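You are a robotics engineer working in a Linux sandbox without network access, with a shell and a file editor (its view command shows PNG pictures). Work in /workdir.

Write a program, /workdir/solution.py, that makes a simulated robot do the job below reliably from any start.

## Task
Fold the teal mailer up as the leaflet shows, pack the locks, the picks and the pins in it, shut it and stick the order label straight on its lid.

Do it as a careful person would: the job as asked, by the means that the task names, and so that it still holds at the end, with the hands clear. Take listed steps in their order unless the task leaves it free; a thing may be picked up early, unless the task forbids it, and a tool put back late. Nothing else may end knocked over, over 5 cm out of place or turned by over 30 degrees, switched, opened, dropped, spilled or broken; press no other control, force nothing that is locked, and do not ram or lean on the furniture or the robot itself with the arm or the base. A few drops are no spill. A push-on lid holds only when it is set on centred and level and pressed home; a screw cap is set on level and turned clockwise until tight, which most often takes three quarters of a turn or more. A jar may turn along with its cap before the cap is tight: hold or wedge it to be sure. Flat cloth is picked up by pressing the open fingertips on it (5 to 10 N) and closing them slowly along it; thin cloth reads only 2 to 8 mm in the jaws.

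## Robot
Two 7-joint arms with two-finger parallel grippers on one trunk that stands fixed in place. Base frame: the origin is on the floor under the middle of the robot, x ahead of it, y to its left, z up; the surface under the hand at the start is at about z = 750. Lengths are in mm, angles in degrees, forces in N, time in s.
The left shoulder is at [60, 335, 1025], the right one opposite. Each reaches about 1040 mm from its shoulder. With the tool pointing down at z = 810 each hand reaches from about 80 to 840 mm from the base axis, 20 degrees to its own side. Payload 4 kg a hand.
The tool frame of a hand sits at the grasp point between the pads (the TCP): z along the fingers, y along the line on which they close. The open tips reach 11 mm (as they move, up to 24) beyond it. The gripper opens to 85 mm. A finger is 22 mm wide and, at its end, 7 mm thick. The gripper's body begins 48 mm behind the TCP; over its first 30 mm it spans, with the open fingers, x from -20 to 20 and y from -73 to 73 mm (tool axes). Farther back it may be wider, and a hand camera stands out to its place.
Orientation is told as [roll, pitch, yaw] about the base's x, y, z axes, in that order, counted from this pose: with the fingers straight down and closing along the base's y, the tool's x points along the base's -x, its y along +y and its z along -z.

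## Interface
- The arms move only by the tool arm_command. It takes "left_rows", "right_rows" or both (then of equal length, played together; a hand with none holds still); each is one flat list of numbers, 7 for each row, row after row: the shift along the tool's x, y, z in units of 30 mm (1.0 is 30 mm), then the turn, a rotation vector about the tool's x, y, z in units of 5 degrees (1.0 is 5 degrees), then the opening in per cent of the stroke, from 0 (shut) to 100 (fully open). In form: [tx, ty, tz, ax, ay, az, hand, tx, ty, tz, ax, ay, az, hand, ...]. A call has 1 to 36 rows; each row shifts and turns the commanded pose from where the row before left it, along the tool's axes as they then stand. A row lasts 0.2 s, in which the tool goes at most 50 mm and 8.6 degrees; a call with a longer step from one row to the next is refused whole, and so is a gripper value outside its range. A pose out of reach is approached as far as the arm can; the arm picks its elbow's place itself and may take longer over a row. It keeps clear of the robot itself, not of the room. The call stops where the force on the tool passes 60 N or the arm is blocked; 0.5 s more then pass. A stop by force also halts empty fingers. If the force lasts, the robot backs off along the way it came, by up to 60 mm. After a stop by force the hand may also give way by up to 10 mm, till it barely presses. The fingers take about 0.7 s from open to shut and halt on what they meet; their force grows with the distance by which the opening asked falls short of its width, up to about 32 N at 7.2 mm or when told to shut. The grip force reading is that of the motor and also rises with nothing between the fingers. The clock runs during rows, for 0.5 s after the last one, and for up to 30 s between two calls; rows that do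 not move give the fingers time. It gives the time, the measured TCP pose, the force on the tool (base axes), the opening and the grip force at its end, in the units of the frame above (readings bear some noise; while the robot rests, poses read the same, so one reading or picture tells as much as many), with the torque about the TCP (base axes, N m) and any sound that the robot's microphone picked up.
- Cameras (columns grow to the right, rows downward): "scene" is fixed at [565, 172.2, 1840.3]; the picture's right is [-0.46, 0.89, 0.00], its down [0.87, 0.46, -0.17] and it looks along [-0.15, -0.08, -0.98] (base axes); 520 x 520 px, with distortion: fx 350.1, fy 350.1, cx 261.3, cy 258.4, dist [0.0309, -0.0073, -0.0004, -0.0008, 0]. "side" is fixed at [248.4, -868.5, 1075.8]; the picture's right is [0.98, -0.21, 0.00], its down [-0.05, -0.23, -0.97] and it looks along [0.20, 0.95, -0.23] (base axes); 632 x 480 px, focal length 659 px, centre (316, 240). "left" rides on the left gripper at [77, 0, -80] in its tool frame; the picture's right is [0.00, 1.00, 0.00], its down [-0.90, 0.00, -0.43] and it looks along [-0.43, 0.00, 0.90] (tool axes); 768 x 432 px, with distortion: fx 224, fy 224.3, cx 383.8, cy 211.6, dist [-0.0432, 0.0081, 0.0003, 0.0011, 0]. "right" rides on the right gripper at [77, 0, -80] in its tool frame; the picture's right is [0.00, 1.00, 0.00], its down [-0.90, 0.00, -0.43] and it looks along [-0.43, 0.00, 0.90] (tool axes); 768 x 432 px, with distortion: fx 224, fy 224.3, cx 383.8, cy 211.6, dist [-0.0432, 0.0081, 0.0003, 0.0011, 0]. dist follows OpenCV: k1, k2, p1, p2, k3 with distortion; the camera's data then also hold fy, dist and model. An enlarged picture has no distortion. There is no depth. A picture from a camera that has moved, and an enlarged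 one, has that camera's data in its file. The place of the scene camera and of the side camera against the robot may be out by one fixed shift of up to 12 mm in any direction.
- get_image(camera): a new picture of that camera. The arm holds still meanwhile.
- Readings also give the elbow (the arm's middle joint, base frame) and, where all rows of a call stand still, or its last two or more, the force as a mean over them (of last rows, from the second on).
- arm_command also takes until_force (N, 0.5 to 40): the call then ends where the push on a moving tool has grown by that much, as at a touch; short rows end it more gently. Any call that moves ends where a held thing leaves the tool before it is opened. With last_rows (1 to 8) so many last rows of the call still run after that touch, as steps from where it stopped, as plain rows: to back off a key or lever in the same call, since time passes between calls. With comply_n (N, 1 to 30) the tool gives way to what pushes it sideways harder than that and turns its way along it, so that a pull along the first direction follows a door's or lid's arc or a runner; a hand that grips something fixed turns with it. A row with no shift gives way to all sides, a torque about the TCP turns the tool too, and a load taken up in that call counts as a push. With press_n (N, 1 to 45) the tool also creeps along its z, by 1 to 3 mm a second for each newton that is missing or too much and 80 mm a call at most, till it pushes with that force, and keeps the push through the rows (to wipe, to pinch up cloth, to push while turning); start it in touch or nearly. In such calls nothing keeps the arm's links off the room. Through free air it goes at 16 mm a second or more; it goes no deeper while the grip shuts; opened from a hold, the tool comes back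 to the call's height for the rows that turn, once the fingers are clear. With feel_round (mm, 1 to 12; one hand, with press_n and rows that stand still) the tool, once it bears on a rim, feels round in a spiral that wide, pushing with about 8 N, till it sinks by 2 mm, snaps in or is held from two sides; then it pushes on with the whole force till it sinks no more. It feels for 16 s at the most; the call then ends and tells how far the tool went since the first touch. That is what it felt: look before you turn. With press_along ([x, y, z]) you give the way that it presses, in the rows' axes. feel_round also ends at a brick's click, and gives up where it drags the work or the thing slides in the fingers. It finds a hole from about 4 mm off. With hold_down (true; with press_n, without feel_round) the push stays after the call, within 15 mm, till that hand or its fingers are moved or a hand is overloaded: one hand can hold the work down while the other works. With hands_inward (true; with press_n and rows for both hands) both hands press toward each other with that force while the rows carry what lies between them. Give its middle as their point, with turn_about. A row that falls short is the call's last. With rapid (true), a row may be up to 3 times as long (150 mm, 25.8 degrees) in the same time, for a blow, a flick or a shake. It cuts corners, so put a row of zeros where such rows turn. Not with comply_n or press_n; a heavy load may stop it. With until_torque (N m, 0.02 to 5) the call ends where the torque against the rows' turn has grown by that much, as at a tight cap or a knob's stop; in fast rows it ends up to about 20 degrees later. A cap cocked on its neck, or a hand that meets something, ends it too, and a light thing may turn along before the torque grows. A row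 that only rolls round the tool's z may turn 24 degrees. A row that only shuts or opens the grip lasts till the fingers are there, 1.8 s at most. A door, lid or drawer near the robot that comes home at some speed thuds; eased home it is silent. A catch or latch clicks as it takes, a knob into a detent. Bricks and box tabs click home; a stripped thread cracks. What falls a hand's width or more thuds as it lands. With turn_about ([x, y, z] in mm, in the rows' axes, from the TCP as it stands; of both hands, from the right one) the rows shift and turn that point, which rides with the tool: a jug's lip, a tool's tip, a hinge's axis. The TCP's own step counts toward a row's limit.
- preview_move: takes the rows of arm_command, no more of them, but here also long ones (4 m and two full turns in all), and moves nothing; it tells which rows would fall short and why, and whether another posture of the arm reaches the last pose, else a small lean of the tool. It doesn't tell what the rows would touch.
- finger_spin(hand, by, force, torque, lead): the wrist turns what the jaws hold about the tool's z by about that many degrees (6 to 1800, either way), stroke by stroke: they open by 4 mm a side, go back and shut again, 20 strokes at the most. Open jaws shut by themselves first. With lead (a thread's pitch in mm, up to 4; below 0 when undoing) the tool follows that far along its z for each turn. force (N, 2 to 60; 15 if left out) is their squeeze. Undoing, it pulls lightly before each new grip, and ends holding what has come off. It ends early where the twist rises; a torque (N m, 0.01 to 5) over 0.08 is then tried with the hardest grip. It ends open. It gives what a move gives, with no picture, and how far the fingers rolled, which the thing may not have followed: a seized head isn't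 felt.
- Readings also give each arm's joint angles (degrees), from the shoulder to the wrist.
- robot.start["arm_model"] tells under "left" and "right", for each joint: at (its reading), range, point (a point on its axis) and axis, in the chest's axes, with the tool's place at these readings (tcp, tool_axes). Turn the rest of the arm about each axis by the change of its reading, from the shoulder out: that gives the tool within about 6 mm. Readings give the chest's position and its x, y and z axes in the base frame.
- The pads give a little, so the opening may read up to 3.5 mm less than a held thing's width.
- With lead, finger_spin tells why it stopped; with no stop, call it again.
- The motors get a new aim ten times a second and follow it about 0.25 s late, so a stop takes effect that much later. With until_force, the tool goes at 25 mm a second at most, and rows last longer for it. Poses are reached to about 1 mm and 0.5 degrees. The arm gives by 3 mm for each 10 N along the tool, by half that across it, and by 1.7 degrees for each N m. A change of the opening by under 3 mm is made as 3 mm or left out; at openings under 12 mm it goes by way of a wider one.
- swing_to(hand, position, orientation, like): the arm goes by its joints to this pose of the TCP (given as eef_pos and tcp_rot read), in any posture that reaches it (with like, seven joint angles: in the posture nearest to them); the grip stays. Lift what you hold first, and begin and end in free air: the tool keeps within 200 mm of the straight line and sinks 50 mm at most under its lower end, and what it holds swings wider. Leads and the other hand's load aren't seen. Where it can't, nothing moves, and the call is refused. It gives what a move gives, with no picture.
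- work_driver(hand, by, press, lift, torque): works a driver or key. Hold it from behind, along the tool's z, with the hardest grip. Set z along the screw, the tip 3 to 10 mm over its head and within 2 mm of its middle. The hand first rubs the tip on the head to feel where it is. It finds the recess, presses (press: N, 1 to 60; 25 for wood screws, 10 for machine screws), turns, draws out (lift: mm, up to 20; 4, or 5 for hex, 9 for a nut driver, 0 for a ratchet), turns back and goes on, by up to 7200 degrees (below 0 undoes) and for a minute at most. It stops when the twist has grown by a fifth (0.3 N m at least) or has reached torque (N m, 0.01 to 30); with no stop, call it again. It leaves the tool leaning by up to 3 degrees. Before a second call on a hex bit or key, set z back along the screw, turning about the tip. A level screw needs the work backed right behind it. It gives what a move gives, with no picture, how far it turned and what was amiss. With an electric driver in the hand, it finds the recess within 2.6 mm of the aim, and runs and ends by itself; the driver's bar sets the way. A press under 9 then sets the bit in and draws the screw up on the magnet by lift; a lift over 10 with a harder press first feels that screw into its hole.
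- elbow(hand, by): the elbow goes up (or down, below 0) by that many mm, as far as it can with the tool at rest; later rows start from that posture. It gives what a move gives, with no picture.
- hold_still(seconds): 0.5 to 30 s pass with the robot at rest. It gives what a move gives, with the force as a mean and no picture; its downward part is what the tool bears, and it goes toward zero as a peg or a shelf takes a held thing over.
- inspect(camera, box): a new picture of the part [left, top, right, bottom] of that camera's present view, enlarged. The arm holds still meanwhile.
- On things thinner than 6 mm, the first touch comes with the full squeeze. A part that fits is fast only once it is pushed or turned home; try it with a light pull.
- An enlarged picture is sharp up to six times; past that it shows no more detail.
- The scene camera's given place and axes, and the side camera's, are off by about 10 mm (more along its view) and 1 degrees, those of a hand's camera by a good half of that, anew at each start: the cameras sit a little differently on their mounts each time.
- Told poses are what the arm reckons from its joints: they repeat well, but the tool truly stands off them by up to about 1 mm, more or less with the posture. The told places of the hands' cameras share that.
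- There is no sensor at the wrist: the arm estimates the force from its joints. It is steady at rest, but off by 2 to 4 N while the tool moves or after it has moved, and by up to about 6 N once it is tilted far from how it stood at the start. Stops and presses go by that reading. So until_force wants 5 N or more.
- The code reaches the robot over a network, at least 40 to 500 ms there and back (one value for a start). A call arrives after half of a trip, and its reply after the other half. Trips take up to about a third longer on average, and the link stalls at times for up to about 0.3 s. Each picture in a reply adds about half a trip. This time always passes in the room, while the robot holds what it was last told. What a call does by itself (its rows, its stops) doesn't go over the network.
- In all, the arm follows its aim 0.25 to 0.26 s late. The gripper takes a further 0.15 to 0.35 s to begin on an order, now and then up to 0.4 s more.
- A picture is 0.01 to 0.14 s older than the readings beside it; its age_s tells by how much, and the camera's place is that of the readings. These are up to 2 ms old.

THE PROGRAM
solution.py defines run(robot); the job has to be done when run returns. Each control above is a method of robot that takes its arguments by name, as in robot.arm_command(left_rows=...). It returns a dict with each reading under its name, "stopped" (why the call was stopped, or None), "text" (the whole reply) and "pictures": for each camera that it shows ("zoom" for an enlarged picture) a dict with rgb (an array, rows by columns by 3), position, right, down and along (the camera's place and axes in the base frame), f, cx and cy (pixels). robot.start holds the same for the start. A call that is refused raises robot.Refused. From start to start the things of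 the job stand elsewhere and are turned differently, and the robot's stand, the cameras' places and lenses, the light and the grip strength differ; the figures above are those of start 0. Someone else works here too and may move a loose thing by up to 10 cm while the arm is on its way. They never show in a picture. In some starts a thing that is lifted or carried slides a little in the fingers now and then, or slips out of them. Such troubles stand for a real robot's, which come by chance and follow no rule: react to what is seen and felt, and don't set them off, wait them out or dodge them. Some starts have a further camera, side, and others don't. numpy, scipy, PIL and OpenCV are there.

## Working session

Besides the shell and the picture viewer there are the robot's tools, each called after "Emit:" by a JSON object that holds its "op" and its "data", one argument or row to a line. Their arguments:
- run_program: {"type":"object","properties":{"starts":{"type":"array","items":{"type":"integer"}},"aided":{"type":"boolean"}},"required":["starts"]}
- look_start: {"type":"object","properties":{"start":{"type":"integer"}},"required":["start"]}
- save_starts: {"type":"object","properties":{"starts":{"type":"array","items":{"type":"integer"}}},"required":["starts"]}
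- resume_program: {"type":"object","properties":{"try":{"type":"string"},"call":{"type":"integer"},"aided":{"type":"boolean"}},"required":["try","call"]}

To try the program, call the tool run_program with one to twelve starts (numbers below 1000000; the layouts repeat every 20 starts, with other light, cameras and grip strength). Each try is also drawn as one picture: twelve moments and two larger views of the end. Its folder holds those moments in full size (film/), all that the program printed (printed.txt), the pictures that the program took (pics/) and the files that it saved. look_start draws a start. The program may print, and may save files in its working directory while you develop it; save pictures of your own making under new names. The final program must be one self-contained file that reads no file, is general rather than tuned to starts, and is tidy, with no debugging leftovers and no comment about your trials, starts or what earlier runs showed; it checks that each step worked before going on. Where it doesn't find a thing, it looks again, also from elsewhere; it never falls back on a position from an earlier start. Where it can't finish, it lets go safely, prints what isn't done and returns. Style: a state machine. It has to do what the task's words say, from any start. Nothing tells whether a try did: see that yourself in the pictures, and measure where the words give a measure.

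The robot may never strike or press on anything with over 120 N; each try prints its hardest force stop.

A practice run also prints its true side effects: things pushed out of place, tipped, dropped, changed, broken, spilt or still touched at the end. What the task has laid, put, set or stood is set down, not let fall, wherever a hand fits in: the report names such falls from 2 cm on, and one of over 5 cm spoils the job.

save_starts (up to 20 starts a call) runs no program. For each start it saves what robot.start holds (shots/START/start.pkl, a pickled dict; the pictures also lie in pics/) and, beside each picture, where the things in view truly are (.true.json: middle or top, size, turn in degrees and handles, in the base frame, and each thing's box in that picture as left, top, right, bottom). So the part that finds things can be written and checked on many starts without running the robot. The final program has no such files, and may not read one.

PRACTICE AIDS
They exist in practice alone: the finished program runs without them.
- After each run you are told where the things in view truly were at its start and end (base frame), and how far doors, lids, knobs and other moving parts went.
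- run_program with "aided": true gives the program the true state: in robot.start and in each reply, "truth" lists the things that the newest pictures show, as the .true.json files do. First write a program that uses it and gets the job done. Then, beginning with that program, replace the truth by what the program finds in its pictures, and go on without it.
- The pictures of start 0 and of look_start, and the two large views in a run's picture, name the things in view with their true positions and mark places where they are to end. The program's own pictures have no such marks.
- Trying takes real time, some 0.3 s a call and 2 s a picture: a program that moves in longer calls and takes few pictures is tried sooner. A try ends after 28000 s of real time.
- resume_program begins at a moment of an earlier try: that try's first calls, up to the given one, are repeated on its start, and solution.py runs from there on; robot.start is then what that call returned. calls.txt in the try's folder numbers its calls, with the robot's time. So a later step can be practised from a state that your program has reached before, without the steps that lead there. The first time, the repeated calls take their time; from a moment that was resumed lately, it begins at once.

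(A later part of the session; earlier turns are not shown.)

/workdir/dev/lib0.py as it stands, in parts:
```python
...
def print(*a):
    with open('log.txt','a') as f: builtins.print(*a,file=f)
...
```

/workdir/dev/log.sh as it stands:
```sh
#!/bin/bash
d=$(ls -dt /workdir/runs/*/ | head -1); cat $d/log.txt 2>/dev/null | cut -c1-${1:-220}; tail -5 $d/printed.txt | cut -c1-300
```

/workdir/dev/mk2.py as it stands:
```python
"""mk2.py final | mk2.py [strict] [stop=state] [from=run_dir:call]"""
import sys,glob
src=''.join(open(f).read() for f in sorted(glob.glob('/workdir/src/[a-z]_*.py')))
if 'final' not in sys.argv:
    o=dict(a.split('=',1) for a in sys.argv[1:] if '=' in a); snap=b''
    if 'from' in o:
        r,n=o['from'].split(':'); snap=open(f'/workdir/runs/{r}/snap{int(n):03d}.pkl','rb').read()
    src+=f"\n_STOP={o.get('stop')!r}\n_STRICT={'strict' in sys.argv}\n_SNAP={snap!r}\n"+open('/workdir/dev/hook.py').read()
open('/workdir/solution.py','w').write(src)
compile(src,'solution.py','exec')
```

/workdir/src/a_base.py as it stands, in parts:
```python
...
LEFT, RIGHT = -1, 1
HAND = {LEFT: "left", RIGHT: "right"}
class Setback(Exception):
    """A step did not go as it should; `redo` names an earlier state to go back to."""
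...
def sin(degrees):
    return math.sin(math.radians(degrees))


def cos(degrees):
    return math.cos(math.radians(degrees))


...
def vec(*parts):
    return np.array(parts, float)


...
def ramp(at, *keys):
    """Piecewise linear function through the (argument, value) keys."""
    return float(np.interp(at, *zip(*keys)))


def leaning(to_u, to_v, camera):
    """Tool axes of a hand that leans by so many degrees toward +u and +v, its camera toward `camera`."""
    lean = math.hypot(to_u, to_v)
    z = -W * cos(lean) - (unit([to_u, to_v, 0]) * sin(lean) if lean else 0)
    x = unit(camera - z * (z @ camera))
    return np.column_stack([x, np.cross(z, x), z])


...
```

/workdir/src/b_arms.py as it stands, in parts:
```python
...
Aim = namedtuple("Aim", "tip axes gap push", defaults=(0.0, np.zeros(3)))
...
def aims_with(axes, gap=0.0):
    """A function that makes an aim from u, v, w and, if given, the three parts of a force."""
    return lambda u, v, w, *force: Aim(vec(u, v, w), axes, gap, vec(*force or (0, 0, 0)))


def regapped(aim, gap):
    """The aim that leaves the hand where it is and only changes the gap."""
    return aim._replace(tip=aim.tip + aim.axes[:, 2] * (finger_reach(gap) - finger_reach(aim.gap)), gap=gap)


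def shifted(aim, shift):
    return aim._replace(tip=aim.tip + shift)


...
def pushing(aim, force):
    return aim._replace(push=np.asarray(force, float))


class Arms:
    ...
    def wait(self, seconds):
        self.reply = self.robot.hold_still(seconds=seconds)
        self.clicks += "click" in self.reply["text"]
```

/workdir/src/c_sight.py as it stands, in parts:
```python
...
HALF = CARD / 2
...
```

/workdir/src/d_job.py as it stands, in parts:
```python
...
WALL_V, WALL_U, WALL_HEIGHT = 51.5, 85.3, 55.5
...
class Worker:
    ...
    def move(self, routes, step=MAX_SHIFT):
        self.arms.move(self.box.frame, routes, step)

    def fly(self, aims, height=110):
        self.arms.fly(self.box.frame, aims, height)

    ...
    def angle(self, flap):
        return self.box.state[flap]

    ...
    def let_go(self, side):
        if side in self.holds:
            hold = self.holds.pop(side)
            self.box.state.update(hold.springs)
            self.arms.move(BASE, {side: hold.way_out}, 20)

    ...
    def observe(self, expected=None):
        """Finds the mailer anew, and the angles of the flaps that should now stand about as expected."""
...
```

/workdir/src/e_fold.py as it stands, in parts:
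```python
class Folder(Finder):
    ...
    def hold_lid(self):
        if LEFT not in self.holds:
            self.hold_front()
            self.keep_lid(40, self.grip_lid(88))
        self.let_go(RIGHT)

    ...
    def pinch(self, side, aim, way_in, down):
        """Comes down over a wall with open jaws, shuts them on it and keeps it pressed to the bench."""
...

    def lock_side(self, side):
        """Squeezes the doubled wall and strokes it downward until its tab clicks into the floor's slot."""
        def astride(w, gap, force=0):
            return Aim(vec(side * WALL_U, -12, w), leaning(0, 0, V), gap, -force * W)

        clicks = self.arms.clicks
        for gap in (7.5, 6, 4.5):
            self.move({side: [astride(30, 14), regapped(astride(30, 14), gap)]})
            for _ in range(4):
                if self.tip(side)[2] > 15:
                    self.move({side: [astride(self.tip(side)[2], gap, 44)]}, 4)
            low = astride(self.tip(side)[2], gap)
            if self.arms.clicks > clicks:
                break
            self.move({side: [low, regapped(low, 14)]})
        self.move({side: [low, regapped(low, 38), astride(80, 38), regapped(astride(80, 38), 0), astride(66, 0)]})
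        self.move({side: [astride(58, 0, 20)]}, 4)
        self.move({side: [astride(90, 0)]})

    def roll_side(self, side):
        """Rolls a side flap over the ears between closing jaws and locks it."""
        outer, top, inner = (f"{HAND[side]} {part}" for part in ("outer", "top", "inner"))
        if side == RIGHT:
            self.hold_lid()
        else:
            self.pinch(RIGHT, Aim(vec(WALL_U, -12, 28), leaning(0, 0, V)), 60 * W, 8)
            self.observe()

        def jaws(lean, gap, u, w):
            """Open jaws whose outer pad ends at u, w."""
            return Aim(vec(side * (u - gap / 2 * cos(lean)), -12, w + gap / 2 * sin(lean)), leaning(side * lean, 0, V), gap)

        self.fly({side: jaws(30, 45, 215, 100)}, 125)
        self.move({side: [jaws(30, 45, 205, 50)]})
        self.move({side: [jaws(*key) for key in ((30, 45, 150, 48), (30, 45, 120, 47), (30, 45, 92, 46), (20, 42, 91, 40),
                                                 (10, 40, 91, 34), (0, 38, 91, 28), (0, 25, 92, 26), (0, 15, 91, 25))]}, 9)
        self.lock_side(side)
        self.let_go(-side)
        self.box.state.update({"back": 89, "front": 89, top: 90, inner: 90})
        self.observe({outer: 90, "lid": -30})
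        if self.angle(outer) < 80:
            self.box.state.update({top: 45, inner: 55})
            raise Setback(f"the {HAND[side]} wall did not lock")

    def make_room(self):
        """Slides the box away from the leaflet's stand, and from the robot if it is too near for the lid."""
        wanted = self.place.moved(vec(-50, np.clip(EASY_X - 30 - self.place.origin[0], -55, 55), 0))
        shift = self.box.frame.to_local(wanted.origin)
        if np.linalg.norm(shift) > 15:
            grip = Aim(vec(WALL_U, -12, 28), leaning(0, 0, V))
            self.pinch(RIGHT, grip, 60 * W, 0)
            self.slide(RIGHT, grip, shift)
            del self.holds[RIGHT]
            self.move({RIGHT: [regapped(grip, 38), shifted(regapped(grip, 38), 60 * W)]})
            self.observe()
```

```bash
cd /workdir; python3 - <<'E'
s=open('src/e_fold.py').read()
s=s.replace('''    def lock_side(self, side):''','''    def iron_side(self, side):
        """Rolls the fingertips over the outer wall's top, so that its crease is bent as well as the one next to it."""
        def iron(lean):
            tip = vec(side * (88 - 5.3 * cos(lean) + HALF * sin(lean)), -12, 56.8 + 5.3 * sin(lean) + HALF * cos(lean))
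            force, slant = ramp(lean, (10, 36), (30, 26), (55, 14)), ramp(lean, (-10, 8), (20, 35))
            return Aim(tip, leaning(side * lean, 0, V), 0, -force * vec(side * sin(slant), 0, cos(slant)))

        outside = aims_with(iron(55).axes)
        self.fly({side: outside(205 * side, -12, 60)}, 125)
        self.move({side: [outside(u * side, -12, w) for u, w in ((150, 40), (125, 48), (105, 58), (92, 62))]}, 14)
        for lean in (55,45,35,25,15,5,-5,-15):
            self.move({side: [iron(lean)]}, 5)
        free = pushing(iron(0), 0 * W)
        self.move({side: [iron(0), shifted(free, 6 * W), shifted(free, vec(60 * side, 0, 60))]}, 15)

    def lock_side(self, side):''')
s=s.replace('''        self.fly({side: jaws(30, 45, 215, 100)}, 125)''','''        self.iron_side(side)
        self.fly({side: jaws(30, 45, 215, 100)}, 125)''')
open('src/e_fold.py','w').write(s)
E
python3 dev/mk2.py strict from=061_start16:158
```

```text
(no output)
```

Emit:
{"op": "resume_program", "data": {
  "try": "061_start16",
  "call": 158,
  "aided": true
}}

```text
start 16: the program ran to its end; ended at 433 s after 2 calls; force stops 1, the hardest at 73 N; side effects: order box lid is still touched; order box left dust is still touched; order label is still touched; picture: runs/062_start16/film.png
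truly, at the start (base frame, mm): teal mailer middle [431.0, -147.0, 751.0], turned -55.0 degrees; locks middle [390.0, 174.0, 767.0], turned 108.0 degrees; teal mailer inside top [435.0, -145.0, 753.0], turned -55.0 degrees; picks middle [525.0, 212.0, 767.0], turned 110.0 degrees; pins middle [457.0, 193.0, 767.0], turned 101.0 degrees; order label middle [442.0, -449.0, 825.0], turned -90.0 degrees; goods board middle [457.0, 193.0, 754.0], turned 105.0 degrees; label cassette middle [670.0, 220.0, 774.0], turned -90.0 degrees; teal mailer left lid wing middle [503.0, 23.0, 751.0], turned to 0.0 degrees (shut 90.0, open 0.0); pencil middle [690.0, 147.0, 753.0], turned -90.0 degrees; pencil middle [690.0, 123.0, 753.0], turned -90.0 degrees; pencil middle [690.0, 99.0, 753.0], turned -90.0 degrees; pencil middle [690.0, 75.0, 753.0], turned -90.0 degrees; teal mailer left back ear middle [432.0, -15.0, 751.0], turned to 0.0 degrees (shut 90.0, open 0.0); teal mailer tuck flap middle [619.0, -14.0, 751.0], turned to -0.0 degrees (shut 90.0, open 0.0); teal mailer lid middle [559.0, -57.0, 751.0], turned to -0.0 degrees (shut 90.0, open 0.0)
truly, at the end (base frame, mm): teal mailer middle [425.0, -125.0, 752.0], turned -89.0 degrees; locks middle [390.0, 174.0, 767.0], turned 108.0 degrees; teal mailer inside top [429.0, -125.0, 753.0], turned -89.0 degrees; picks middle [525.0, 212.0, 767.0], turned 110.0 degrees; pins middle [457.0, 193.0, 767.0], turned 101.0 degrees; order label middle [442.0, -449.0, 825.0], turned -90.0 degrees; teal mailer left lid wing middle [521.0, -26.0, 843.0], turned to 0.3 degrees (shut 90.0, open 0.0); teal mailer right inner wall middle [428.0, -267.0, 819.0], turned to 25.6 degrees (shut 90.0, open 0.0); teal mailer lid middle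 [522.0, -123.0, 843.0], turned to -27.2 degrees (shut 90.0, open 0.0); teal mailer right wall top middle [427.0, -256.0, 791.0], turned to 4.0 degrees (shut 90.0, open 0.0); teal mailer tuck flap middle [570.0, -122.0, 899.0], turned to -0.0 degrees (shut 90.0, open 0.0); teal mailer left back ear middle [459.0, -38.0, 782.0], turned to 86.8 degrees (shut 90.0, open 0.0); teal mailer right outer wall middle [427.0, -233.0, 770.0], turned to 41.9 degrees (shut 90.0, open 0.0); teal mailer back wall middle [483.0, -123.0, 779.0], turned to 76.2 degrees (shut 90.0, open 0.0); teal mailer left inner wall middle [422.0, 19.0, 818.0], turned to 5.0 degrees (shut 90.0, open 0.0); label feeder middle [492.0, -449.0, 787.0], turned -90.0 degrees
truly, parts that move: teal mailer left lid wing turns from 90 (shut) to 0 (open) degrees: 0 at the start, -0.2 to 11.3 on the way, 0.3 at the end; teal mailer left back ear turns from 90 (shut) to 0 (open) degrees: 0 at the start, -0.2 to 152.8 on the way, 86.8 at the end; teal mailer tuck flap turns from 90 (shut) to 0 (open) degrees: -0 at the start, -0 to -0 on the way, -0 at the end; teal mailer lid turns from 90 (shut) to 0 (open) degrees: -0 at the start, -73.2 to 96 on the way, -27.2 at the end; teal mailer right front ear turns from 90 (shut) to 0 (open) degrees: -0 at the start, -57.4 to 150.8 on the way, 86.5 at the end; teal mailer right wall top turns from 90 (shut) to 0 (open) degrees: -0 at the start, -0 to 16.2 on the way, 4 at the end; teal mailer right outer wall turns from 90 (shut) to 0 (open) degrees: -0 at the start, -0 to 88.6 on the way, 41.9 at the end; teal mailer right inner wall turns from 90 (shut) to 0 (open) degrees: -0 at the start, -0 to 82 on the way, 25.6 at the end
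```

```bash
cd /workdir; dev/log.sh 200
```

```text
== roll the right side #158 t=427 try 0 real=943
#159 iron_side r[203 -11 71] F(-6 2 29) | 
#160 iron_side r[191 -4 64] op10.1 | back=76 box(-2,-8,2;1) lid=-28 !stops so far: 1, the hardest at 73 N !stopped in row 5 (right hand): the force on the tool passed its limit at 73 N (the readings a
SETBACK stopped in row 5 (right hand): the force on the tool passed its limit at 73 N (the readings are from after the stop); the commanded pose is now the measured one
time 433.1 real=962
```

View /workdir/runs/062_start16/film.png

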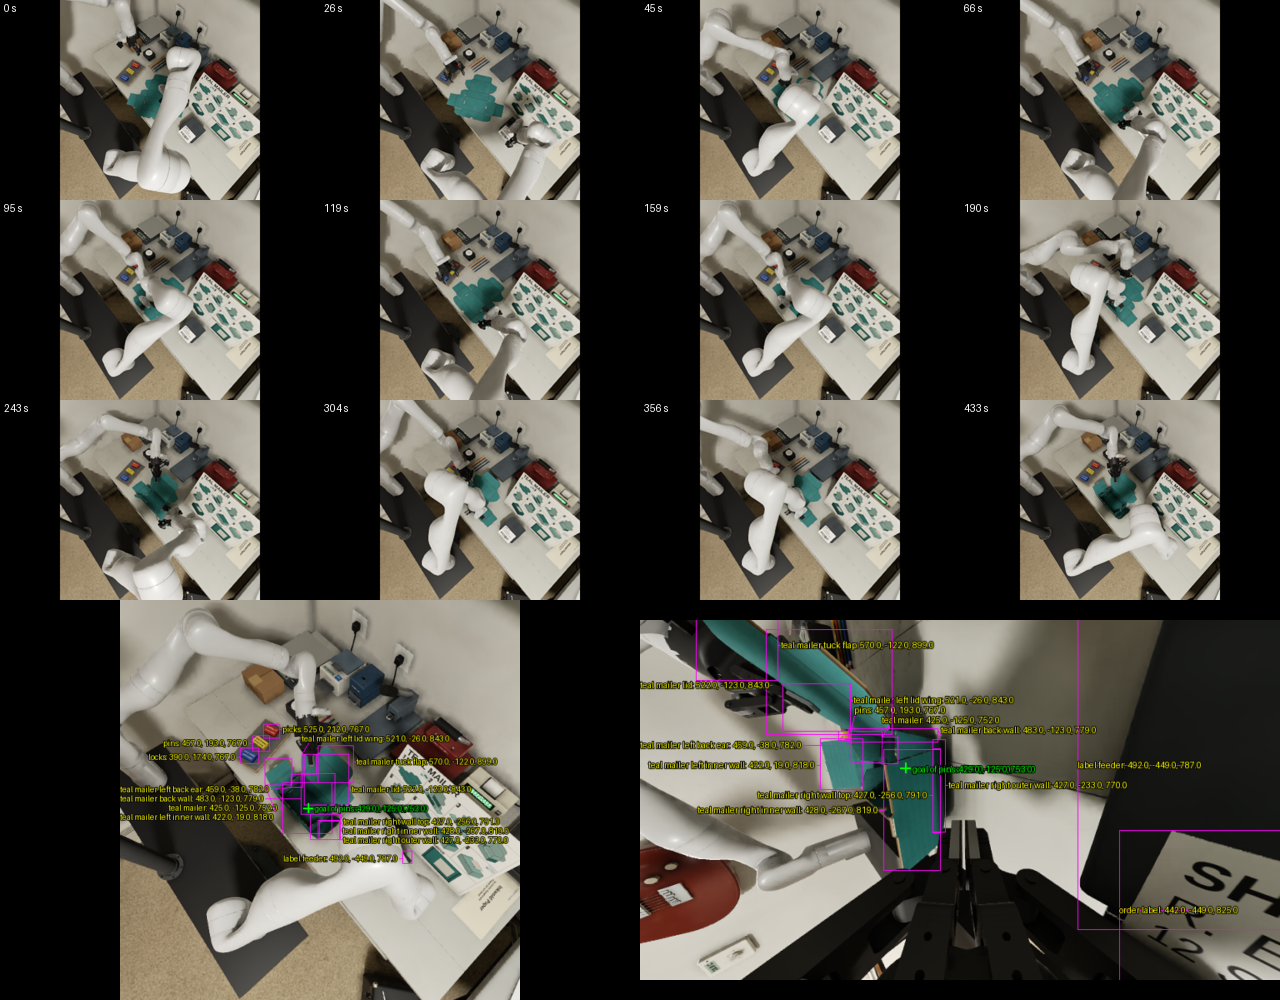

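```bash
cd /workdir; python3 - <<'E'
s=open('src/e_fold.py').read()
s=s.replace('''        outside = aims_with(iron(55).axes)
        self.fly({side: outside(205 * side, -12, 60)}, 125)
        self.move({side: [outside(u * side, -12, w) for u, w in ((150, 40), (125, 48), (105, 58), (92, 62))]}, 14)
''','''        way_in = [Aim(vec(u * side, -12, w), leaning(side * lean, 0, V))
                  for u, w, lean in ((190, 55, 25), (150, 42, 35), (125, 48, 45), (105, 58, 55), (92, 62, 55))]
        self.fly({side: way_in[0]}, 125)
        self.move({side: way_in}, 14)
''')
open('src/e_fold.py','w').write(s)
E
python3 dev/mk2.py strict from=061_start16:158
```

```text
(no output)
```

Emit:
{"op": "resume_program", "data": {
  "try": "061_start16",
  "call": 158,
  "aided": true
}}

```text
start 16: the program ran to its end; ended at 492 s after 32 calls; force stops 0; side effects: none; picture: runs/063_start16/film.png
truly, at the start (base frame, mm): teal mailer middle [431.0, -147.0, 751.0], turned -55.0 degrees; locks middle [390.0, 174.0, 767.0], turned 108.0 degrees; teal mailer inside top [435.0, -145.0, 753.0], turned -55.0 degrees; picks middle [525.0, 212.0, 767.0], turned 110.0 degrees; pins middle [457.0, 193.0, 767.0], turned 101.0 degrees; order label middle [442.0, -449.0, 825.0], turned -90.0 degrees; goods board middle [457.0, 193.0, 754.0], turned 105.0 degrees; label cassette middle [670.0, 220.0, 774.0], turned -90.0 degrees; teal mailer left lid wing middle [503.0, 23.0, 751.0], turned to 0.0 degrees (shut 90.0, open 0.0); pencil middle [690.0, 147.0, 753.0], turned -90.0 degrees; pencil middle [690.0, 123.0, 753.0], turned -90.0 degrees; pencil middle [690.0, 99.0, 753.0], turned -90.0 degrees; pencil middle [690.0, 75.0, 753.0], turned -90.0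 degrees; teal mailer left back ear middle [432.0, -15.0, 751.0], turned to 0.0 degrees (shut 90.0, open 0.0); teal mailer tuck flap middle [619.0, -14.0, 751.0], turned to -0.0 degrees (shut 90.0, open 0.0); teal mailer lid middle [559.0, -57.0, 751.0], turned to -0.0 degrees (shut 90.0, open 0.0)
truly, at the end (base frame, mm): teal mailer middle [427.0, -124.0, 751.0], turned -89.0 degrees; locks middle [390.0, 174.0, 767.0], turned 108.0 degrees; teal mailer inside top [431.0, -123.0, 753.0], turned -89.0 degrees; picks middle [525.0, 212.0, 767.0], turned 110.0 degrees; pins middle [457.0, 193.0, 767.0], turned 101.0 degrees; order label middle [442.0, -449.0, 825.0], turned -90.0 degrees; teal mailer left inner wall middle [425.0, 21.0, 817.0], turned to 5.0 degrees (shut 90.0, open 0.0); teal mailer right inner wall middle [428.0, -231.0, 808.0], turned to 70.0 degrees (shut 90.0, open 0.0); teal mailer left wall top middle [425.0, 9.0, 790.0], turned to 22.3 degrees (shut 90.0, open 0.0); teal mailer right wall top middle [428.0, -254.0, 791.0], turned to 37.9 degrees (shut 90.0, open 0.0); teal mailer left front ear middle [396.0, -37.0, 778.0], turned to 83.8 degrees (shut 90.0, open 0.0); teal mailer left outer wall middle [425.0, -14.0, 769.0], turned to 39.7 degrees (shut 90.0, open 0.0); teal mailer right front ear middle [398.0, -210.0, 778.0], turned to 86.4 degrees (shut 90.0, open 0.0); teal mailer right outer wall middle [428.0, -233.0, 770.0], turned to 41.4 degrees (shut 90.0, open 0.0); teal mailer left back ear middle [469.0, -37.0, 785.0], turned to 86.8 degrees (shut 90.0, open 0.0); teal mailer right back ear middle [471.0, -210.0, 785.0], turned to 85.1 degrees (shut 90.0, open 0.0)
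truly, parts that move: teal mailer left lid wing turns from 90 (shut) to 0 (open) degrees: 0 at the start, 0 to 2.1 on the way, 0.3 at the end; teal mailer left back ear turns from 90 (shut) to 0 (open) degrees: 0 at the start, 0 to 86.8 on the way, 86.8 at the end; teal mailer tuck flap turns from 90 (shut) to 0 (open) degrees: -0 at the start, -0 to -0 on the way, -0 at the end; teal mailer lid turns from 90 (shut) to 0 (open) degrees: -0 at the start, -37.3 to -0 on the way, -11.1 at the end; teal mailer right inner wall turns from 90 (shut) to 0 (open) degrees: 25.6 at the start, 25.6 to 118.5 on the way, 70 at the end; teal mailer back wall turns from 90 (shut) to 0 (open) degrees: 85.6 at the start, 79.8 to 85.6 on the way, 79.9 at the end; teal mailer left inner wall turns from 90 (shut) to 0 (open) degrees: 5 at the start, 5 to 5 on the way, 5 at the end; teal mailer right wall top turns from 90 (shut) to 0 (open) degrees: 4 at the start, 4 to 72.4 on the way, 37.9 at the end
```

```bash
cd /workdir; dev/log.sh 200
```

```text
== roll the right side #158 t=427 try 0 real=1
#159 iron_side r[188 -12 54] | 
#160 iron_side r[90 -12 62] F(-2 5 1) | Rback_ear=89 Rfront_ear=89 Router=89
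#161 iron_side r[85 -13 60] F(6 4 8) | Rback_ear=100 Rfront_ear=106 Rtop=15 box(-3,-1,1;1)
#162 iron_side r[84 -13 58] F(8 3 11) | Rback_ear=103 Rfront_ear=112 Rtop=17 box(-5,-1,1;0)
#163 iron_side r[83 -14 57] F(13 1 14) | Rfront_ear=117
#164 iron_side r[83 -14 56] F(16 1 18) | Rback_ear=106 Rinner=30 box(-8,-2,1;0)
#165 iron_side r[82 -14 56] F(15 1 25) | Rinner=33 Rtop=29
#166 iron_side r[82 -14 56] F(13 -2 33) | Rtop=42
#167 iron_side r[82 -14 56] F(10 -3 38) | Rtop=54
#168 iron_side r[83 -14 57] F(7 -5 43) | Rback_ear=103 Rfront_ear=113 Rtop=66
#169 iron_side r[141 -12 118] | Rinner=28 Router=52 Rtop=32 back=82 box(-5,-5,2;0) lid=-34
#170 roll_side r[193 -12 110] | 
#171 roll_side r[183 -12 60] | Rback_ear=85 Rfront_ear=86
#172 roll_side r[81 -12 24] | Rback_ear=89 Rfront_ear=89 Rinner=101 Router=89 Rtop=72 box(-3,-5,1;0)
#173 lock_side r[84 -13 28] op9.4/8N | Rinner=111 Rtop=69 box(-2,-7,4;0) tilt3 lid=-30
#174 lock_side r[84 -15 14] F(-1 4 14) op9.4/9N | box(-2,-7,1;1) lid=-33
#175 lock_side r[83 -12 13] | Rinner=108
#176 lock_side r[85 -13 30] op9.4/24N | Rinner=115 Rtop=65 box(-1,-11,10;1) tilt10 lid=-24
#177 lock_side r[84 -17 19] F(-2 -2 25) op9.4/24N | box(-1,-11,1;1) lid=-33
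#178 lock_side r[85 -16 7] F(-2 -1 23) op9.4/14N | 
#179 lock_side r[83 -12 6] | box(-1,-9,3;1) tilt1
#180 lock_side r[85 -14 29] op9.4/25N | Rinner=118 Rtop=61 box(-1,-18,16;1) tilt17 lid=-14
#181 lock_side r[84 -19 15] F(-3 -4 17) op9.4/25N | box(-2,-18,5;0) tilt4 lid=-29
#182 lock_side r[84 -18 8] F(-1 -5 32) op9.8/21N | back=80 box(-2,-16,1;0) lid=-33
#183 lock_side r[84 -12 8] | box(-2,-12,6;1) tilt5 lid=-27
#184 lock_side r[83 -13 66] F(-1 -1 5) | Rback_ear=86 Rfront_ear=86 Rinner=82 Router=34 Rtop=42 box(-2,-28,7;1) tilt6 lid=-9
#185 lock_side r[83 -16 60] F(-1 -5 30) | box(-2,-26,1;1) lid=-16
#186 lock_side r[84 -12 89] | Rinner=70 Router=41 Rtop=38 box(-2,-26,3;1) tilt2 lid=-11
#187 let_go l[-146 112 86] | box(-2,-6,1;1)
#188 observe l[-164 -39 149] r[162 -41 149] | 
  SEEN mailer 0.49 1.0s err(0.1,-0.7;0.9) back=66/80? lid=-29/-11? Linner=14/5 Rfront_ear=82/86 Rtop=91/38 Rinner=90/70
SETBACK the right wall did not lock
time 490.6 real=165
```

```bash
cd /workdir; python3 - <<'E'
s=open('src/e_fold.py').read()
a=s.index('    def iron_side'); b=s.index('    def make_room')
s=s[:a]+'''    def lock_side(self, side):
        """Squeezes the doubled wall, strokes its tab down into the floor's slot and presses it home from above."""
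        def astride(w, gap, force=0):
            return Aim(vec(side * WALL_U, -12, w), leaning(0, 0, V), gap, -force * W)

        self.move({side: [astride(30, 13)]}, 6)
        self.move({side: [regapped(astride(30, 13), 7.5)]})
        for _ in range(4):
            if self.tip(side)[2] > 15:
                self.move({side: [astride(self.tip(side)[2], 7.5, 40)]}, 4)
        low = astride(self.tip(side)[2], 7.5)
        self.move({side: [low, regapped(low, 38)]})
        self.move({side: [astride(80, 38), regapped(astride(80, 38), 0), astride(66, 0)]})
        self.move({side: [astride(58, 0, 30)]}, 4)
        self.move({side: [astride(90, 0)]})

    def roll_side(self, side):
        """Rolls a side flap over the ears and locks it. The jaws stay near the fold, so that both its creases bend."""
        outer, top, inner = (f"{HAND[side]} {part}" for part in ("outer", "top", "inner"))
        if side == RIGHT:
            self.hold_lid()
        else:
            self.pinch(RIGHT, Aim(vec(WALL_U, -12, 28), leaning(0, 0, V)), 60 * W, 8)
            self.observe()

        def jaws(lean, gap, u, w):
            """Open jaws whose outer pad ends at u, w."""
            return Aim(vec(side * (u - gap / 2 * cos(lean)), -12, w + gap / 2 * sin(lean)), leaning(side * lean, 0, V), gap)

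        self.fly({side: jaws(25, 22, 205, 50)}, 125)
        self.move({side: [jaws(30, 22, u, w) for u, w in ((150, 44), (120, 52), (103, 55))]}, 14)
        for key in ((30, 22, 95, 54), (30, 22, 90, 49), (30, 22, 89.5, 41), (15, 17, 89.5, 42), (0, 13, 90, 44)):
            self.move({side: [jaws(*key)]}, 4)
        self.lock_side(side)
        self.let_go(-side)
        self.box.state.update({"back": 89, "front": 89, top: 90, inner: 90})
        self.observe({outer: 90, "lid": -30})
        if self.angle(outer) < 80:
            self.box.state.update({top: 45, inner: 55})
            raise Setback(f"the {HAND[side]} wall did not lock")

'''+s[b:]
open('src/e_fold.py','w').write(s)
E
python3 dev/mk2.py strict from=061_start16:158
```

```text
(no output)
```

Emit:
{"op": "resume_program", "data": {
  "try": "061_start16",
  "call": 158,
  "aided": true
}}

```text
start 16: the program ran to its end; ended at 442 s after 7 calls; force stops 0; side effects: order box lid is still touched; order box left dust is still touched; order box right inner is still touched; picture: runs/064_start16/film.png
truly, at the start (base frame, mm): teal mailer middle [431.0, -147.0, 751.0], turned -55.0 degrees; locks middle [390.0, 174.0, 767.0], turned 108.0 degrees; teal mailer inside top [435.0, -145.0, 753.0], turned -55.0 degrees; picks middle [525.0, 212.0, 767.0], turned 110.0 degrees; pins middle [457.0, 193.0, 767.0], turned 101.0 degrees; order label middle [442.0, -449.0, 825.0], turned -90.0 degrees; goods board middle [457.0, 193.0, 754.0], turned 105.0 degrees; label cassette middle [670.0, 220.0, 774.0], turned -90.0 degrees; teal mailer left lid wing middle [503.0, 23.0, 751.0], turned to 0.0 degrees (shut 90.0, open 0.0); pencil middle [690.0, 147.0, 753.0], turned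 -90.0 degrees; pencil middle [690.0, 123.0, 753.0], turned -90.0 degrees; pencil middle [690.0, 99.0, 753.0], turned -90.0 degrees; pencil middle [690.0, 75.0, 753.0], turned -90.0 degrees; teal mailer left back ear middle [432.0, -15.0, 751.0], turned to 0.0 degrees (shut 90.0, open 0.0); teal mailer tuck flap middle [619.0, -14.0, 751.0], turned to -0.0 degrees (shut 90.0, open 0.0); teal mailer lid middle [559.0, -57.0, 751.0], turned to -0.0 degrees (shut 90.0, open 0.0)
truly, at the end (base frame, mm): teal mailer middle [432.0, -123.0, 751.0], turned -89.0 degrees; locks middle [390.0, 174.0, 767.0], turned 108.0 degrees; picks middle [525.0, 212.0, 767.0], turned 110.0 degrees; pins middle [457.0, 193.0, 767.0], turned 101.0 degrees; order label middle [442.0, -449.0, 825.0], turned -90.0 degrees; teal mailer right wall top middle [433.0, -209.0, 809.0], turned to 33.3 degrees (shut 90.0, open 0.0); teal mailer left lid wing middle [521.0, -25.0, 844.0], turned to 0.4 degrees (shut 90.0, open 0.0); teal mailer right inner wall middle [433.0, -181.0, 818.0], turned to 42.8 degrees (shut 90.0, open 0.0); teal mailer right outer wall middle [433.0, -211.0, 779.0], turned to 90.5 degrees (shut 90.0, open 0.0); teal mailer right front ear middle [404.0, -208.0, 778.0], turned to 90.0 degrees (shut 90.0, open 0.0); teal mailer right back ear middle [465.0, -207.0, 780.0], turned to 90.1 degrees (shut 90.0, open 0.0); teal mailer lid middle [522.0, -122.0, 844.0], turned to -35.3 degrees (shut 90.0, open 0.0); teal mailer tuck flap middle [570.0, -121.0, 900.0], turned to -0.0 degrees (shut 90.0, open 0.0); teal mailer right lid wing middle [524.0, -219.0, 844.0], turned to -1.2 degrees (shut 90.0, open 0.0); teal mailer front wall middle [380.0, -124.0, 779.0], turned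 to 89.1 degrees (shut 90.0, open 0.0); teal mailer left back ear middle [463.0, -36.0, 780.0], turned to 86.8 degrees (shut 90.0, open 0.0)
truly, parts that move: teal mailer left lid wing turns from 90 (shut) to 0 (open) degrees: 0 at the start, 0 to 0.7 on the way, 0.4 at the end; teal mailer left back ear turns from 90 (shut) to 0 (open) degrees: 0 at the start, 0 to 86.8 on the way, 86.8 at the end; teal mailer tuck flap turns from 90 (shut) to 0 (open) degrees: -0 at the start, -0 to -0 on the way, -0 at the end; teal mailer lid turns from 90 (shut) to 0 (open) degrees: -0 at the start, -37.3 to -0 on the way, -35.3 at the end; teal mailer right inner wall turns from 90 (shut) to 0 (open) degrees: 25.6 at the start, 25.6 to 63.1 on the way, 42.8 at the end; teal mailer back wall turns from 90 (shut) to 0 (open) degrees: 85.6 at the start, 85.5 to 85.6 on the way, 85.5 at the end; teal mailer left inner wall turns from 90 (shut) to 0 (open) degrees: 5 at the start, 5 to 5 on the way, 5 at the end; teal mailer right wall top turns from 90 (shut) to 0 (open) degrees: 4 at the start, 4 to 33.3 on the way, 33.3 at the end
```

```bash
cd /workdir; dev/log.sh 200
```

```text
== roll the right side #158 t=427 try 0 real=1
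#159 roll_side r[193 -11 53] | 
#160 roll_side r[92 -12 60] op22.6/0N | Rback_ear=90 Rfront_ear=90 Rinner=32 Router=90 Rtop=10
#161 roll_side r[84 -12 61] F(-0 3 6) op24.2/0N | Rinner=38
#162 roll_side r[80 -12 59] F(0 1 12) op24.6/7N | Rinner=51 Rtop=13
#163 roll_side r[80 -11 53] F(2 3 18) op25.4/6N | 
#164 roll_side r[80 -10 51] F(2 1 19) op24.2/23N | Rinner=63 Rtop=19
#165 roll_side r[81 -10 51] F(1 -0 6) op24.2/23N | Rinner=43 Rtop=33 box(-3,-1,1;1) lid=-35 !stopped in row 2 (right hand): the held thing left the tool; the commanded pose is now the measured one
SETBACK stopped in row 2 (right hand): the held thing left the tool; the commanded pose is now the measured one
time 441.9 real=37
```

```bash
cd /workdir; ls runs/064_start16/ runs/064_start16/film runs/064_start16/pics | head -50; python3 -c "
from PIL import Image
im=Image.open('runs/064_start16/film.png'); print(im.size); im.crop((640,610,1280,990)).resize((960,570)).save('/tmp/a.png')"
```

```text
runs/064_start16/:
calls.txt
film
film.png
log.txt
pics
printed.txt
snap158.pkl
solution.py
view158.pkl

runs/064_start16/film:
00_427s.png
01_427s.png
02_427s.png
03_427s.png
04_427s.png
05_427s.png
06_442s.png
07_442s.png
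08_442s.png
09_442s.png
10_442s.png
11_442s.png

runs/064_start16/pics:
199_right.json
199_right.png
(1280, 1000)
```

View /tmp/a.png

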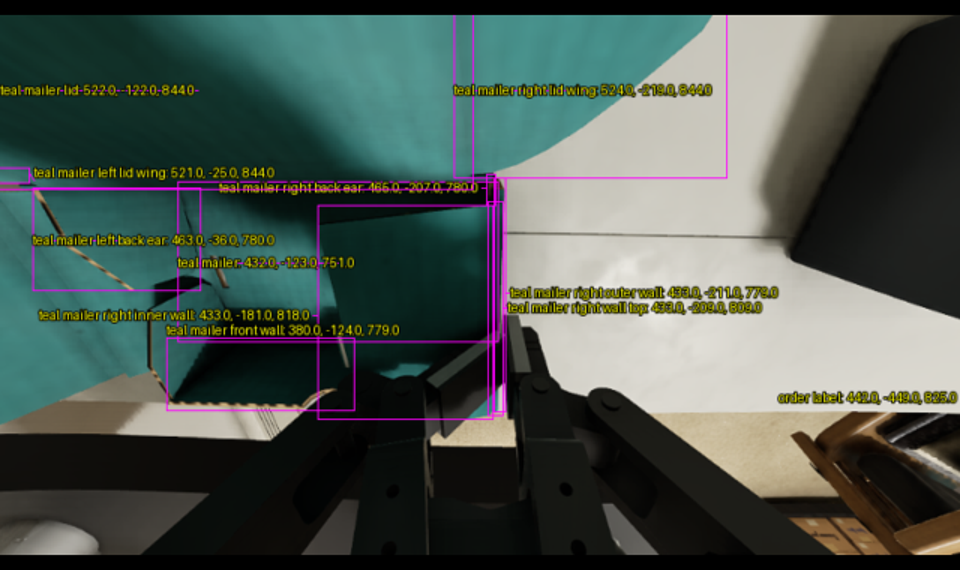

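```bash
cd /workdir; python3 - <<'E'
s=open('src/e_fold.py').read()
s=s.replace('''    def lock_side(self, side):''','''    def iron_side(self, side):
        """Bends a side flap over close to the wall's top and presses on that, so that both creases there give."""
        def finger(u, w, lean, inward=0, down=0):
            return Aim(vec(side * u, -12, w), leaning(side * lean, 0, V), 0, vec(-side * inward, 0, -down))

        self.fly({side: finger(190, 55, 25)}, 125)
        self.move({side: [finger(150, 48, 25), finger(115, 62, 25), finger(96, 68, 25)]}, 14)
        for key in ((86, 69, 20, 6, 3),(80,66,10,5,6),(79,62,0,3,12),(79,60,-6,3,24),(79,58,-12,3,36)):
            self.move({side: [finger(*key)]}, 3)
        self.arms.wait(2)
        self.move({side: [finger(79, 62, -12), finger(95, 75, 0), finger(150, 120, 15)]}, 15)

    def lock_side(self, side):''')
a=s.index('        self.fly({side: jaws(25, 22'); b=s.index('        self.lock_side(side)')
s=s[:a]+'''        self.iron_side(side)
        self.fly({side: jaws(30, 45, 215, 100)}, 120)
        self.move({side: [jaws(30, 45, 205, 50)]})
        self.move({side: [jaws(*key) for key in ((30, 45, 150, 48), (30, 45, 120, 47), (30, 45, 92, 46))]}, 9)
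        self.move({side: [jaws(*key) for key in ((20, 42, 91, 40), (10, 40, 91, 34), (0, 38, 91, 28), (0, 25, 92, 26), (0, 15, 91, 25))]}, 9)
'''+s[b:]
s=s.replace('''        self.move({side: [astride(30, 13)]}, 6)
        self.move({side: [regapped(astride(30, 13), 7.5)]})''','''        self.move({side: [astride(25, 15), regapped(astride(25, 15), 7.5)]})''')
open('src/e_fold.py','w').write(s)
E
python3 dev/mk2.py strict from=061_start16:158
```

```text
(no output)
```

Emit:
{"op": "resume_program", "data": {
  "try": "061_start16",
  "call": 158,
  "aided": true
}}

```text
start 16: the program ran to its end; ended at 557 s after 57 calls; force stops 0; side effects: none; picture: runs/065_start16/film.png
truly, at the start (base frame, mm): teal mailer middle [431.0, -147.0, 751.0], turned -55.0 degrees; locks middle [390.0, 174.0, 767.0], turned 108.0 degrees; teal mailer inside top [435.0, -145.0, 753.0], turned -55.0 degrees; picks middle [525.0, 212.0, 767.0], turned 110.0 degrees; pins middle [457.0, 193.0, 767.0], turned 101.0 degrees; order label middle [442.0, -449.0, 825.0], turned -90.0 degrees; goods board middle [457.0, 193.0, 754.0], turned 105.0 degrees; label cassette middle [670.0, 220.0, 774.0], turned -90.0 degrees; teal mailer left lid wing middle [503.0, 23.0, 751.0], turned to 0.0 degrees (shut 90.0, open 0.0); pencil middle [690.0, 147.0, 753.0], turned -90.0 degrees; pencil middle [690.0, 123.0, 753.0], turned -90.0 degrees; pencil middle [690.0, 99.0, 753.0], turned -90.0 degrees; pencil middle [690.0, 75.0, 753.0], turned -90.0 degrees; teal mailer left back ear middle [432.0, -15.0, 751.0], turned to 0.0 degrees (shut 90.0, open 0.0); teal mailer tuck flap middle [619.0, -14.0, 751.0], turned to -0.0 degrees (shut 90.0, open 0.0); teal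 mailer lid middle [559.0, -57.0, 751.0], turned to -0.0 degrees (shut 90.0, open 0.0)
truly, at the end (base frame, mm): teal mailer middle [411.0, -76.0, 751.0], turned -90.0 degrees; locks middle [390.0, 174.0, 767.0], turned 108.0 degrees; teal mailer inside top [415.0, -76.0, 753.0], turned -90.0 degrees; picks middle [525.0, 212.0, 767.0], turned 110.0 degrees; pins middle [457.0, 193.0, 767.0], turned 101.0 degrees; order label middle [442.0, -449.0, 825.0], turned -90.0 degrees; teal mailer right wall top middle [411.0, -161.0, 806.0], turned to 92.0 degrees (shut 90.0, open 0.0); teal mailer right lid wing middle [488.0, -172.0, 851.0], turned to -1.2 degrees (shut 90.0, open 0.0); teal mailer left wall top middle [411.0, 10.0, 806.0], turned to 94.6 degrees (shut 90.0, open 0.0); teal mailer left lid wing middle [487.0, 22.0, 851.0], turned to -0.3 degrees (shut 90.0, open 0.0); teal mailer left front ear middle [381.0, 9.0, 778.0], turned to 89.4 degrees (shut 90.0, open 0.0); teal mailer left outer wall middle [411.0, 13.0, 779.0], turned to 89.5 degrees (shut 90.0, open 0.0); teal mailer left inner wall middle [411.0, 6.0, 779.0], turned to 84.6 degrees (shut 90.0, open 0.0); teal mailer right outer wall middle [411.0, -164.0, 779.0], turned to 89.5 degrees (shut 90.0, open 0.0); teal mailer right inner wall middle [411.0, -157.0, 780.0], turned to 87.3 degrees (shut 90.0, open 0.0); teal mailer right front ear middle [382.0, -161.0, 778.0], turned to 89.4 degrees (shut 90.0, open 0.0)
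truly, parts that move: teal mailer left lid wing turns from 90 (shut) to 0 (open) degrees: 0 at the start, -0.3 to 0.7 on the way, -0.3 at the end; teal mailer left back ear turns from 90 (shut) to 0 (open) degrees: 0 at the start, 0 to 90.1 on the way, 89.4 at the end; teal mailer tuck flap turns from 90 (shut) to 0 (open) degrees: -0 at the start, -0 to -0 on the way, -0 at the end; teal mailer lid turns from 90 (shut) to 0 (open) degrees: -0 at the start, -38.5 to -0 on the way, -28.1 at the end; teal mailer right inner wall turns from 90 (shut) to 0 (open) degrees: 25.6 at the start, 25.6 to 110.2 on the way, 87.3 at the end; teal mailer back wall turns from 90 (shut) to 0 (open) degrees: 85.6 at the start, 84.2 to 89.3 on the way, 89.3 at the end; teal mailer left inner wall turns from 90 (shut) to 0 (open) degrees: 5 at the start, 5 to 103.1 on the way, 84.6 at the end; teal mailer right wall top turns from 90 (shut) to 0 (open) degrees: 4 at the start, 4 to 95.1 on the way, 92 at the end
```

```bash
cd /workdir; dev/log.sh 200
```

```text
== roll the right side #158 t=427 try 0 real=1
#159 iron_side r[188 -12 54] | 
#160 iron_side r[94 -12 67] | Rback_ear=88 Rinner=32 Router=84
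#161 iron_side r[82 -13 67] | Rfront_ear=90 Rinner=43 Router=90 Rtop=12
#162 iron_side r[77 -13 65] F(3 -1 7) | Rinner=60 Rtop=19
#163 iron_side r[75 -13 61] F(-2 0 11) | Rinner=64 Rtop=41
#164 iron_side r[76 -13 54] F(-2 1 14) | Rinner=53 Router=83 Rtop=72
#165 iron_side r[73 -14 49] F(-7 1 18) | Rinner=67 Router=87 Rtop=78
#166 iron_side wait | Rinner=63 Rtop=84
#167 iron_side r[148 -11 120] | Rinner=30 Router=50 Rtop=45
#168 roll_side r[194 -12 110] | 
#169 roll_side r[184 -12 60] | Rback_ear=85 Rfront_ear=86
#170 roll_side r[71 -13 56] | Rback_ear=89 Rfront_ear=89 Rinner=32 Router=90 Rtop=48
#171 roll_side r[83 -13 24] op16.8/10N | Rinner=88 Rtop=79 lid=-35
#172 lock_side r[85 -13 24] op9.8/5N | Rinner=110 Rtop=70
#173 lock_side r[85 -16 9] F(-1 4 11) op9.8/7N | Rinner=100 Rtop=80 box(-1,-3,1;1) !heard: click
#174 lock_side r[84 -12 9] | box(-1,-2,4;1) tilt3
#175 lock_side r[84 -12 64] | 
#176 lock_side r[84 -15 56] F(-2 -4 33) | Rinner=84 Rtop=95 box(-1,-3,1;1) lid=-38
#177 lock_side r[84 -13 89] | box(-1,-2,4;1) tilt3
#178 let_go l[-146 111 86] | box(-2,-2,2;1) lid=-29
#179 observe l[-163 -39 149] r[163 -41 148] | 
  SEEN mailer 0.66 1.1s err(0.1,-1.2;0.7) Ltop=18/22 Linner=14/5 Rfront_ear=83/89 Rback_ear=84/89? Rtop=91/95 Rinner=90/84
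== roll the left side #181 t=476 try 0 real=128
#182 pinch r[84 -12 87] | 
#183 pinch r[84 -12 27] | 
#184 pinch r[84 -13 26] F(-1 -0 10) op9.8 | box(-2,-1,2;1)
#185 observe l[-164 -40 149] | 
  SEEN mailer 0.71 0.5s err(-0.1,-1.7;0.6) Ltop=17/22 Linner=13/5 Rfront_ear=83/90 Rback_ear=84/90 Rinner=90/86
#187 iron_side l[-189 -13 55] | 
#188 iron_side l[-95 -13 67] | Lfront_ear=89 Linner=8 Louter=82 Ltop=29
#189 iron_side l[-83 -13 67] F(-5 2 1) | Lback_ear=90 Louter=90 Ltop=35
#190 iron_side l[-78 -14 64] | Linner=15 Ltop=53
#191 iron_side l[-76 -14 59] F(-1 1 8) | Ltop=78
#192 iron_side l[-77 -14 55] F(-2 1 18) | Louter=88 Ltop=98
#193 iron_side l[-76 -15 54] F(0 2 31) | Linner=26
#195 iron_side l[-149 -14 119] | Linner=9 Ltop=58
#196 roll_side l[-195 -13 111] | 
#197 roll_side l[-185 -13 60] | Louter=50
#198 roll_side l[-72 -13 56] | Louter=85 Ltop=73
#199 roll_side l[-80 -13 25] op18.7/10N | Linner=76 Louter=89 Ltop=88
#200 lock_side l[-83 -13 26] F(1 1 5) op12.9/23N | Linner=103 Ltop=71
#201 lock_side l[-85 -15 12] F(5 5 20) op9.4/14N | Linner=92 Ltop=89 !heard: click
#202 lock_side l[-84 -13 12] | 
#203 lock_side l[-84 -13 65] | 
#204 lock_side l[-84 -14 57] F(-1 1 33) | Linner=85 Ltop=95
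#205 lock_side l[-84 -12 89] | 
#206 let_go r[85 -13 88] | 
#207 observe l[-164 -40 149] r[163 -40 150] | 
  SEEN mailer 0.68 0.9s err(-1.2,0.7;0.1) Lfront_ear=85/89 Lback_ear=84/89? Linner=93/85 Rfront_ear=83/89 Rback_ear=83/89? Rinner=93/86
== make room #209 t=540 try 0 real=294
#210 pinch r[84 -13 87] | back=89
#211 pinch r[84 -12 26] | 
#212 pinch r[84 -13 26] op9.8 | Rinner=87
#213 slide r[38 -33 26] op9.8 | box(-47,-20,2;0)
#214 make_room r[84 -13 89] | Rtop=92
#215 observe l[-120 -42 149] r[92 -15 159] |  !the left upper arm leant on something, up to 59 N !hardest press of base, trunk or arm so far: 58 N !stops so far: 1 !stopped in row 6 (left hand): the a
SETBACK stopped in row 6 (left hand): the arm was blocked (upper arm on something outside); the commanded pose is now the measured one
time 556.9 real=318
```

```bash
cd /workdir; tail -3 runs/065_start16/calls.txt | cut -c1-300; grep -n "215" runs/065_start16/log.txt | cut -c1-700; cat runs/065_start16/printed.txt | tail -5; python3 -c "
from PIL import Image
im=Image.open('runs/065_start16/film.png'); im.crop((100,400,1280,1000)).save('/tmp/a.png')"
```

```text
213 552.4 s arm_command
214 554.3 s arm_command
215 556.9 s arm_command
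57:#215 observe l[-120 -42 149] r[92 -15 159] |  !the left upper arm leant on something, up to 59 N !hardest press of base, trunk or arm so far: 58 N !stops so far: 1 !stopped in row 6 (left hand): the arm was blocked (upper arm on something outside); the commanded pose is now the measured one
```

View /tmp/a.png

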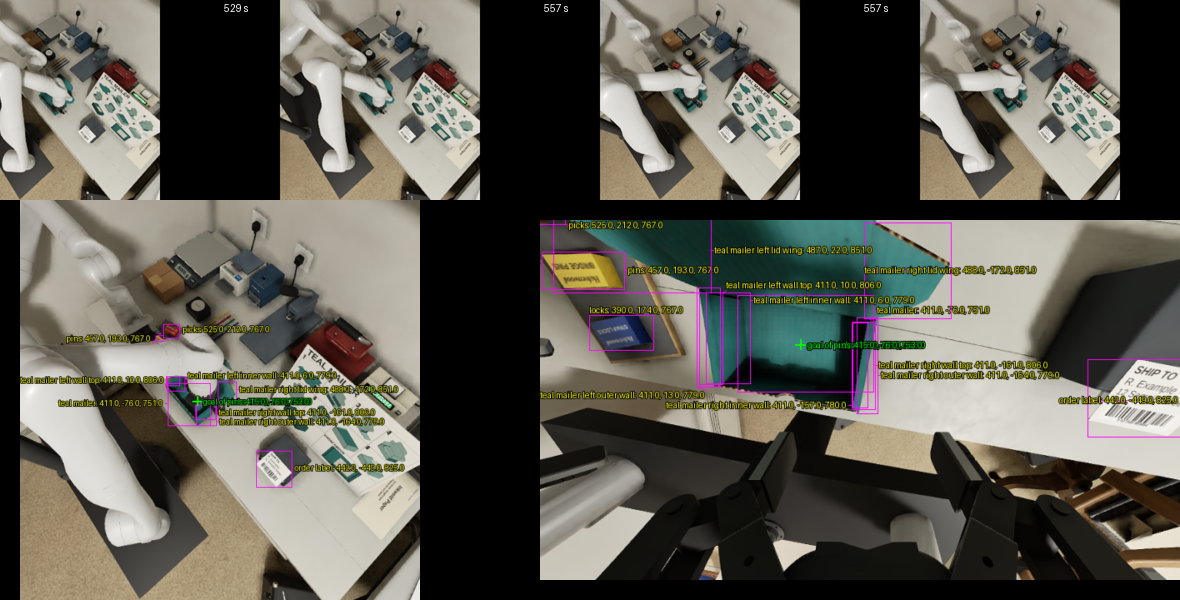

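```bash
cd /workdir; ls runs/065_start16/pics | tail -4; cat runs/065_start16/pics/$(ls runs/065_start16/pics | grep json | tail -1) | cut -c1-600; ls runs/065_start16/film; python3 -c "
from PIL import Image
import glob
f=sorted(glob.glob('runs/065_start16/film/*.png'))
ims=[Image.open(f[i]) for i in (0,7,-1)]; print(ims[0].size)
W=Image.new('RGB',(sum(i.size[0] for i in ims),ims[0].size[1]))
x=0
for i in ims: W.paste(i,(x,0)); x+=i.size[0]
W.save('/tmp/a.png')"
```

```text
253_left.json
253_left.png
254_right.json
254_right.png
{"position": [392.9, -274.4, 1019.3], "right": [1.0, 0.0037, -0.0015], "down": [0.0035, -0.987, -0.1613], "along": [-0.0021, 0.1613, -0.9869], "f": 224.0, "cx": 383.8, "cy": 211.6, "fy": 224.3, "dist": [-0.0432, 0.0081, 0.0003, 0.0011, 0], "model": "radial", "age_s": 0.031}
00_427s.png
01_427s.png
02_450s.png
03_450s.png
04_476s.png
05_476s.png
06_502s.png
07_502s.png
08_529s.png
09_529s.png
10_557s.png
11_557s.png
(640, 400)
```

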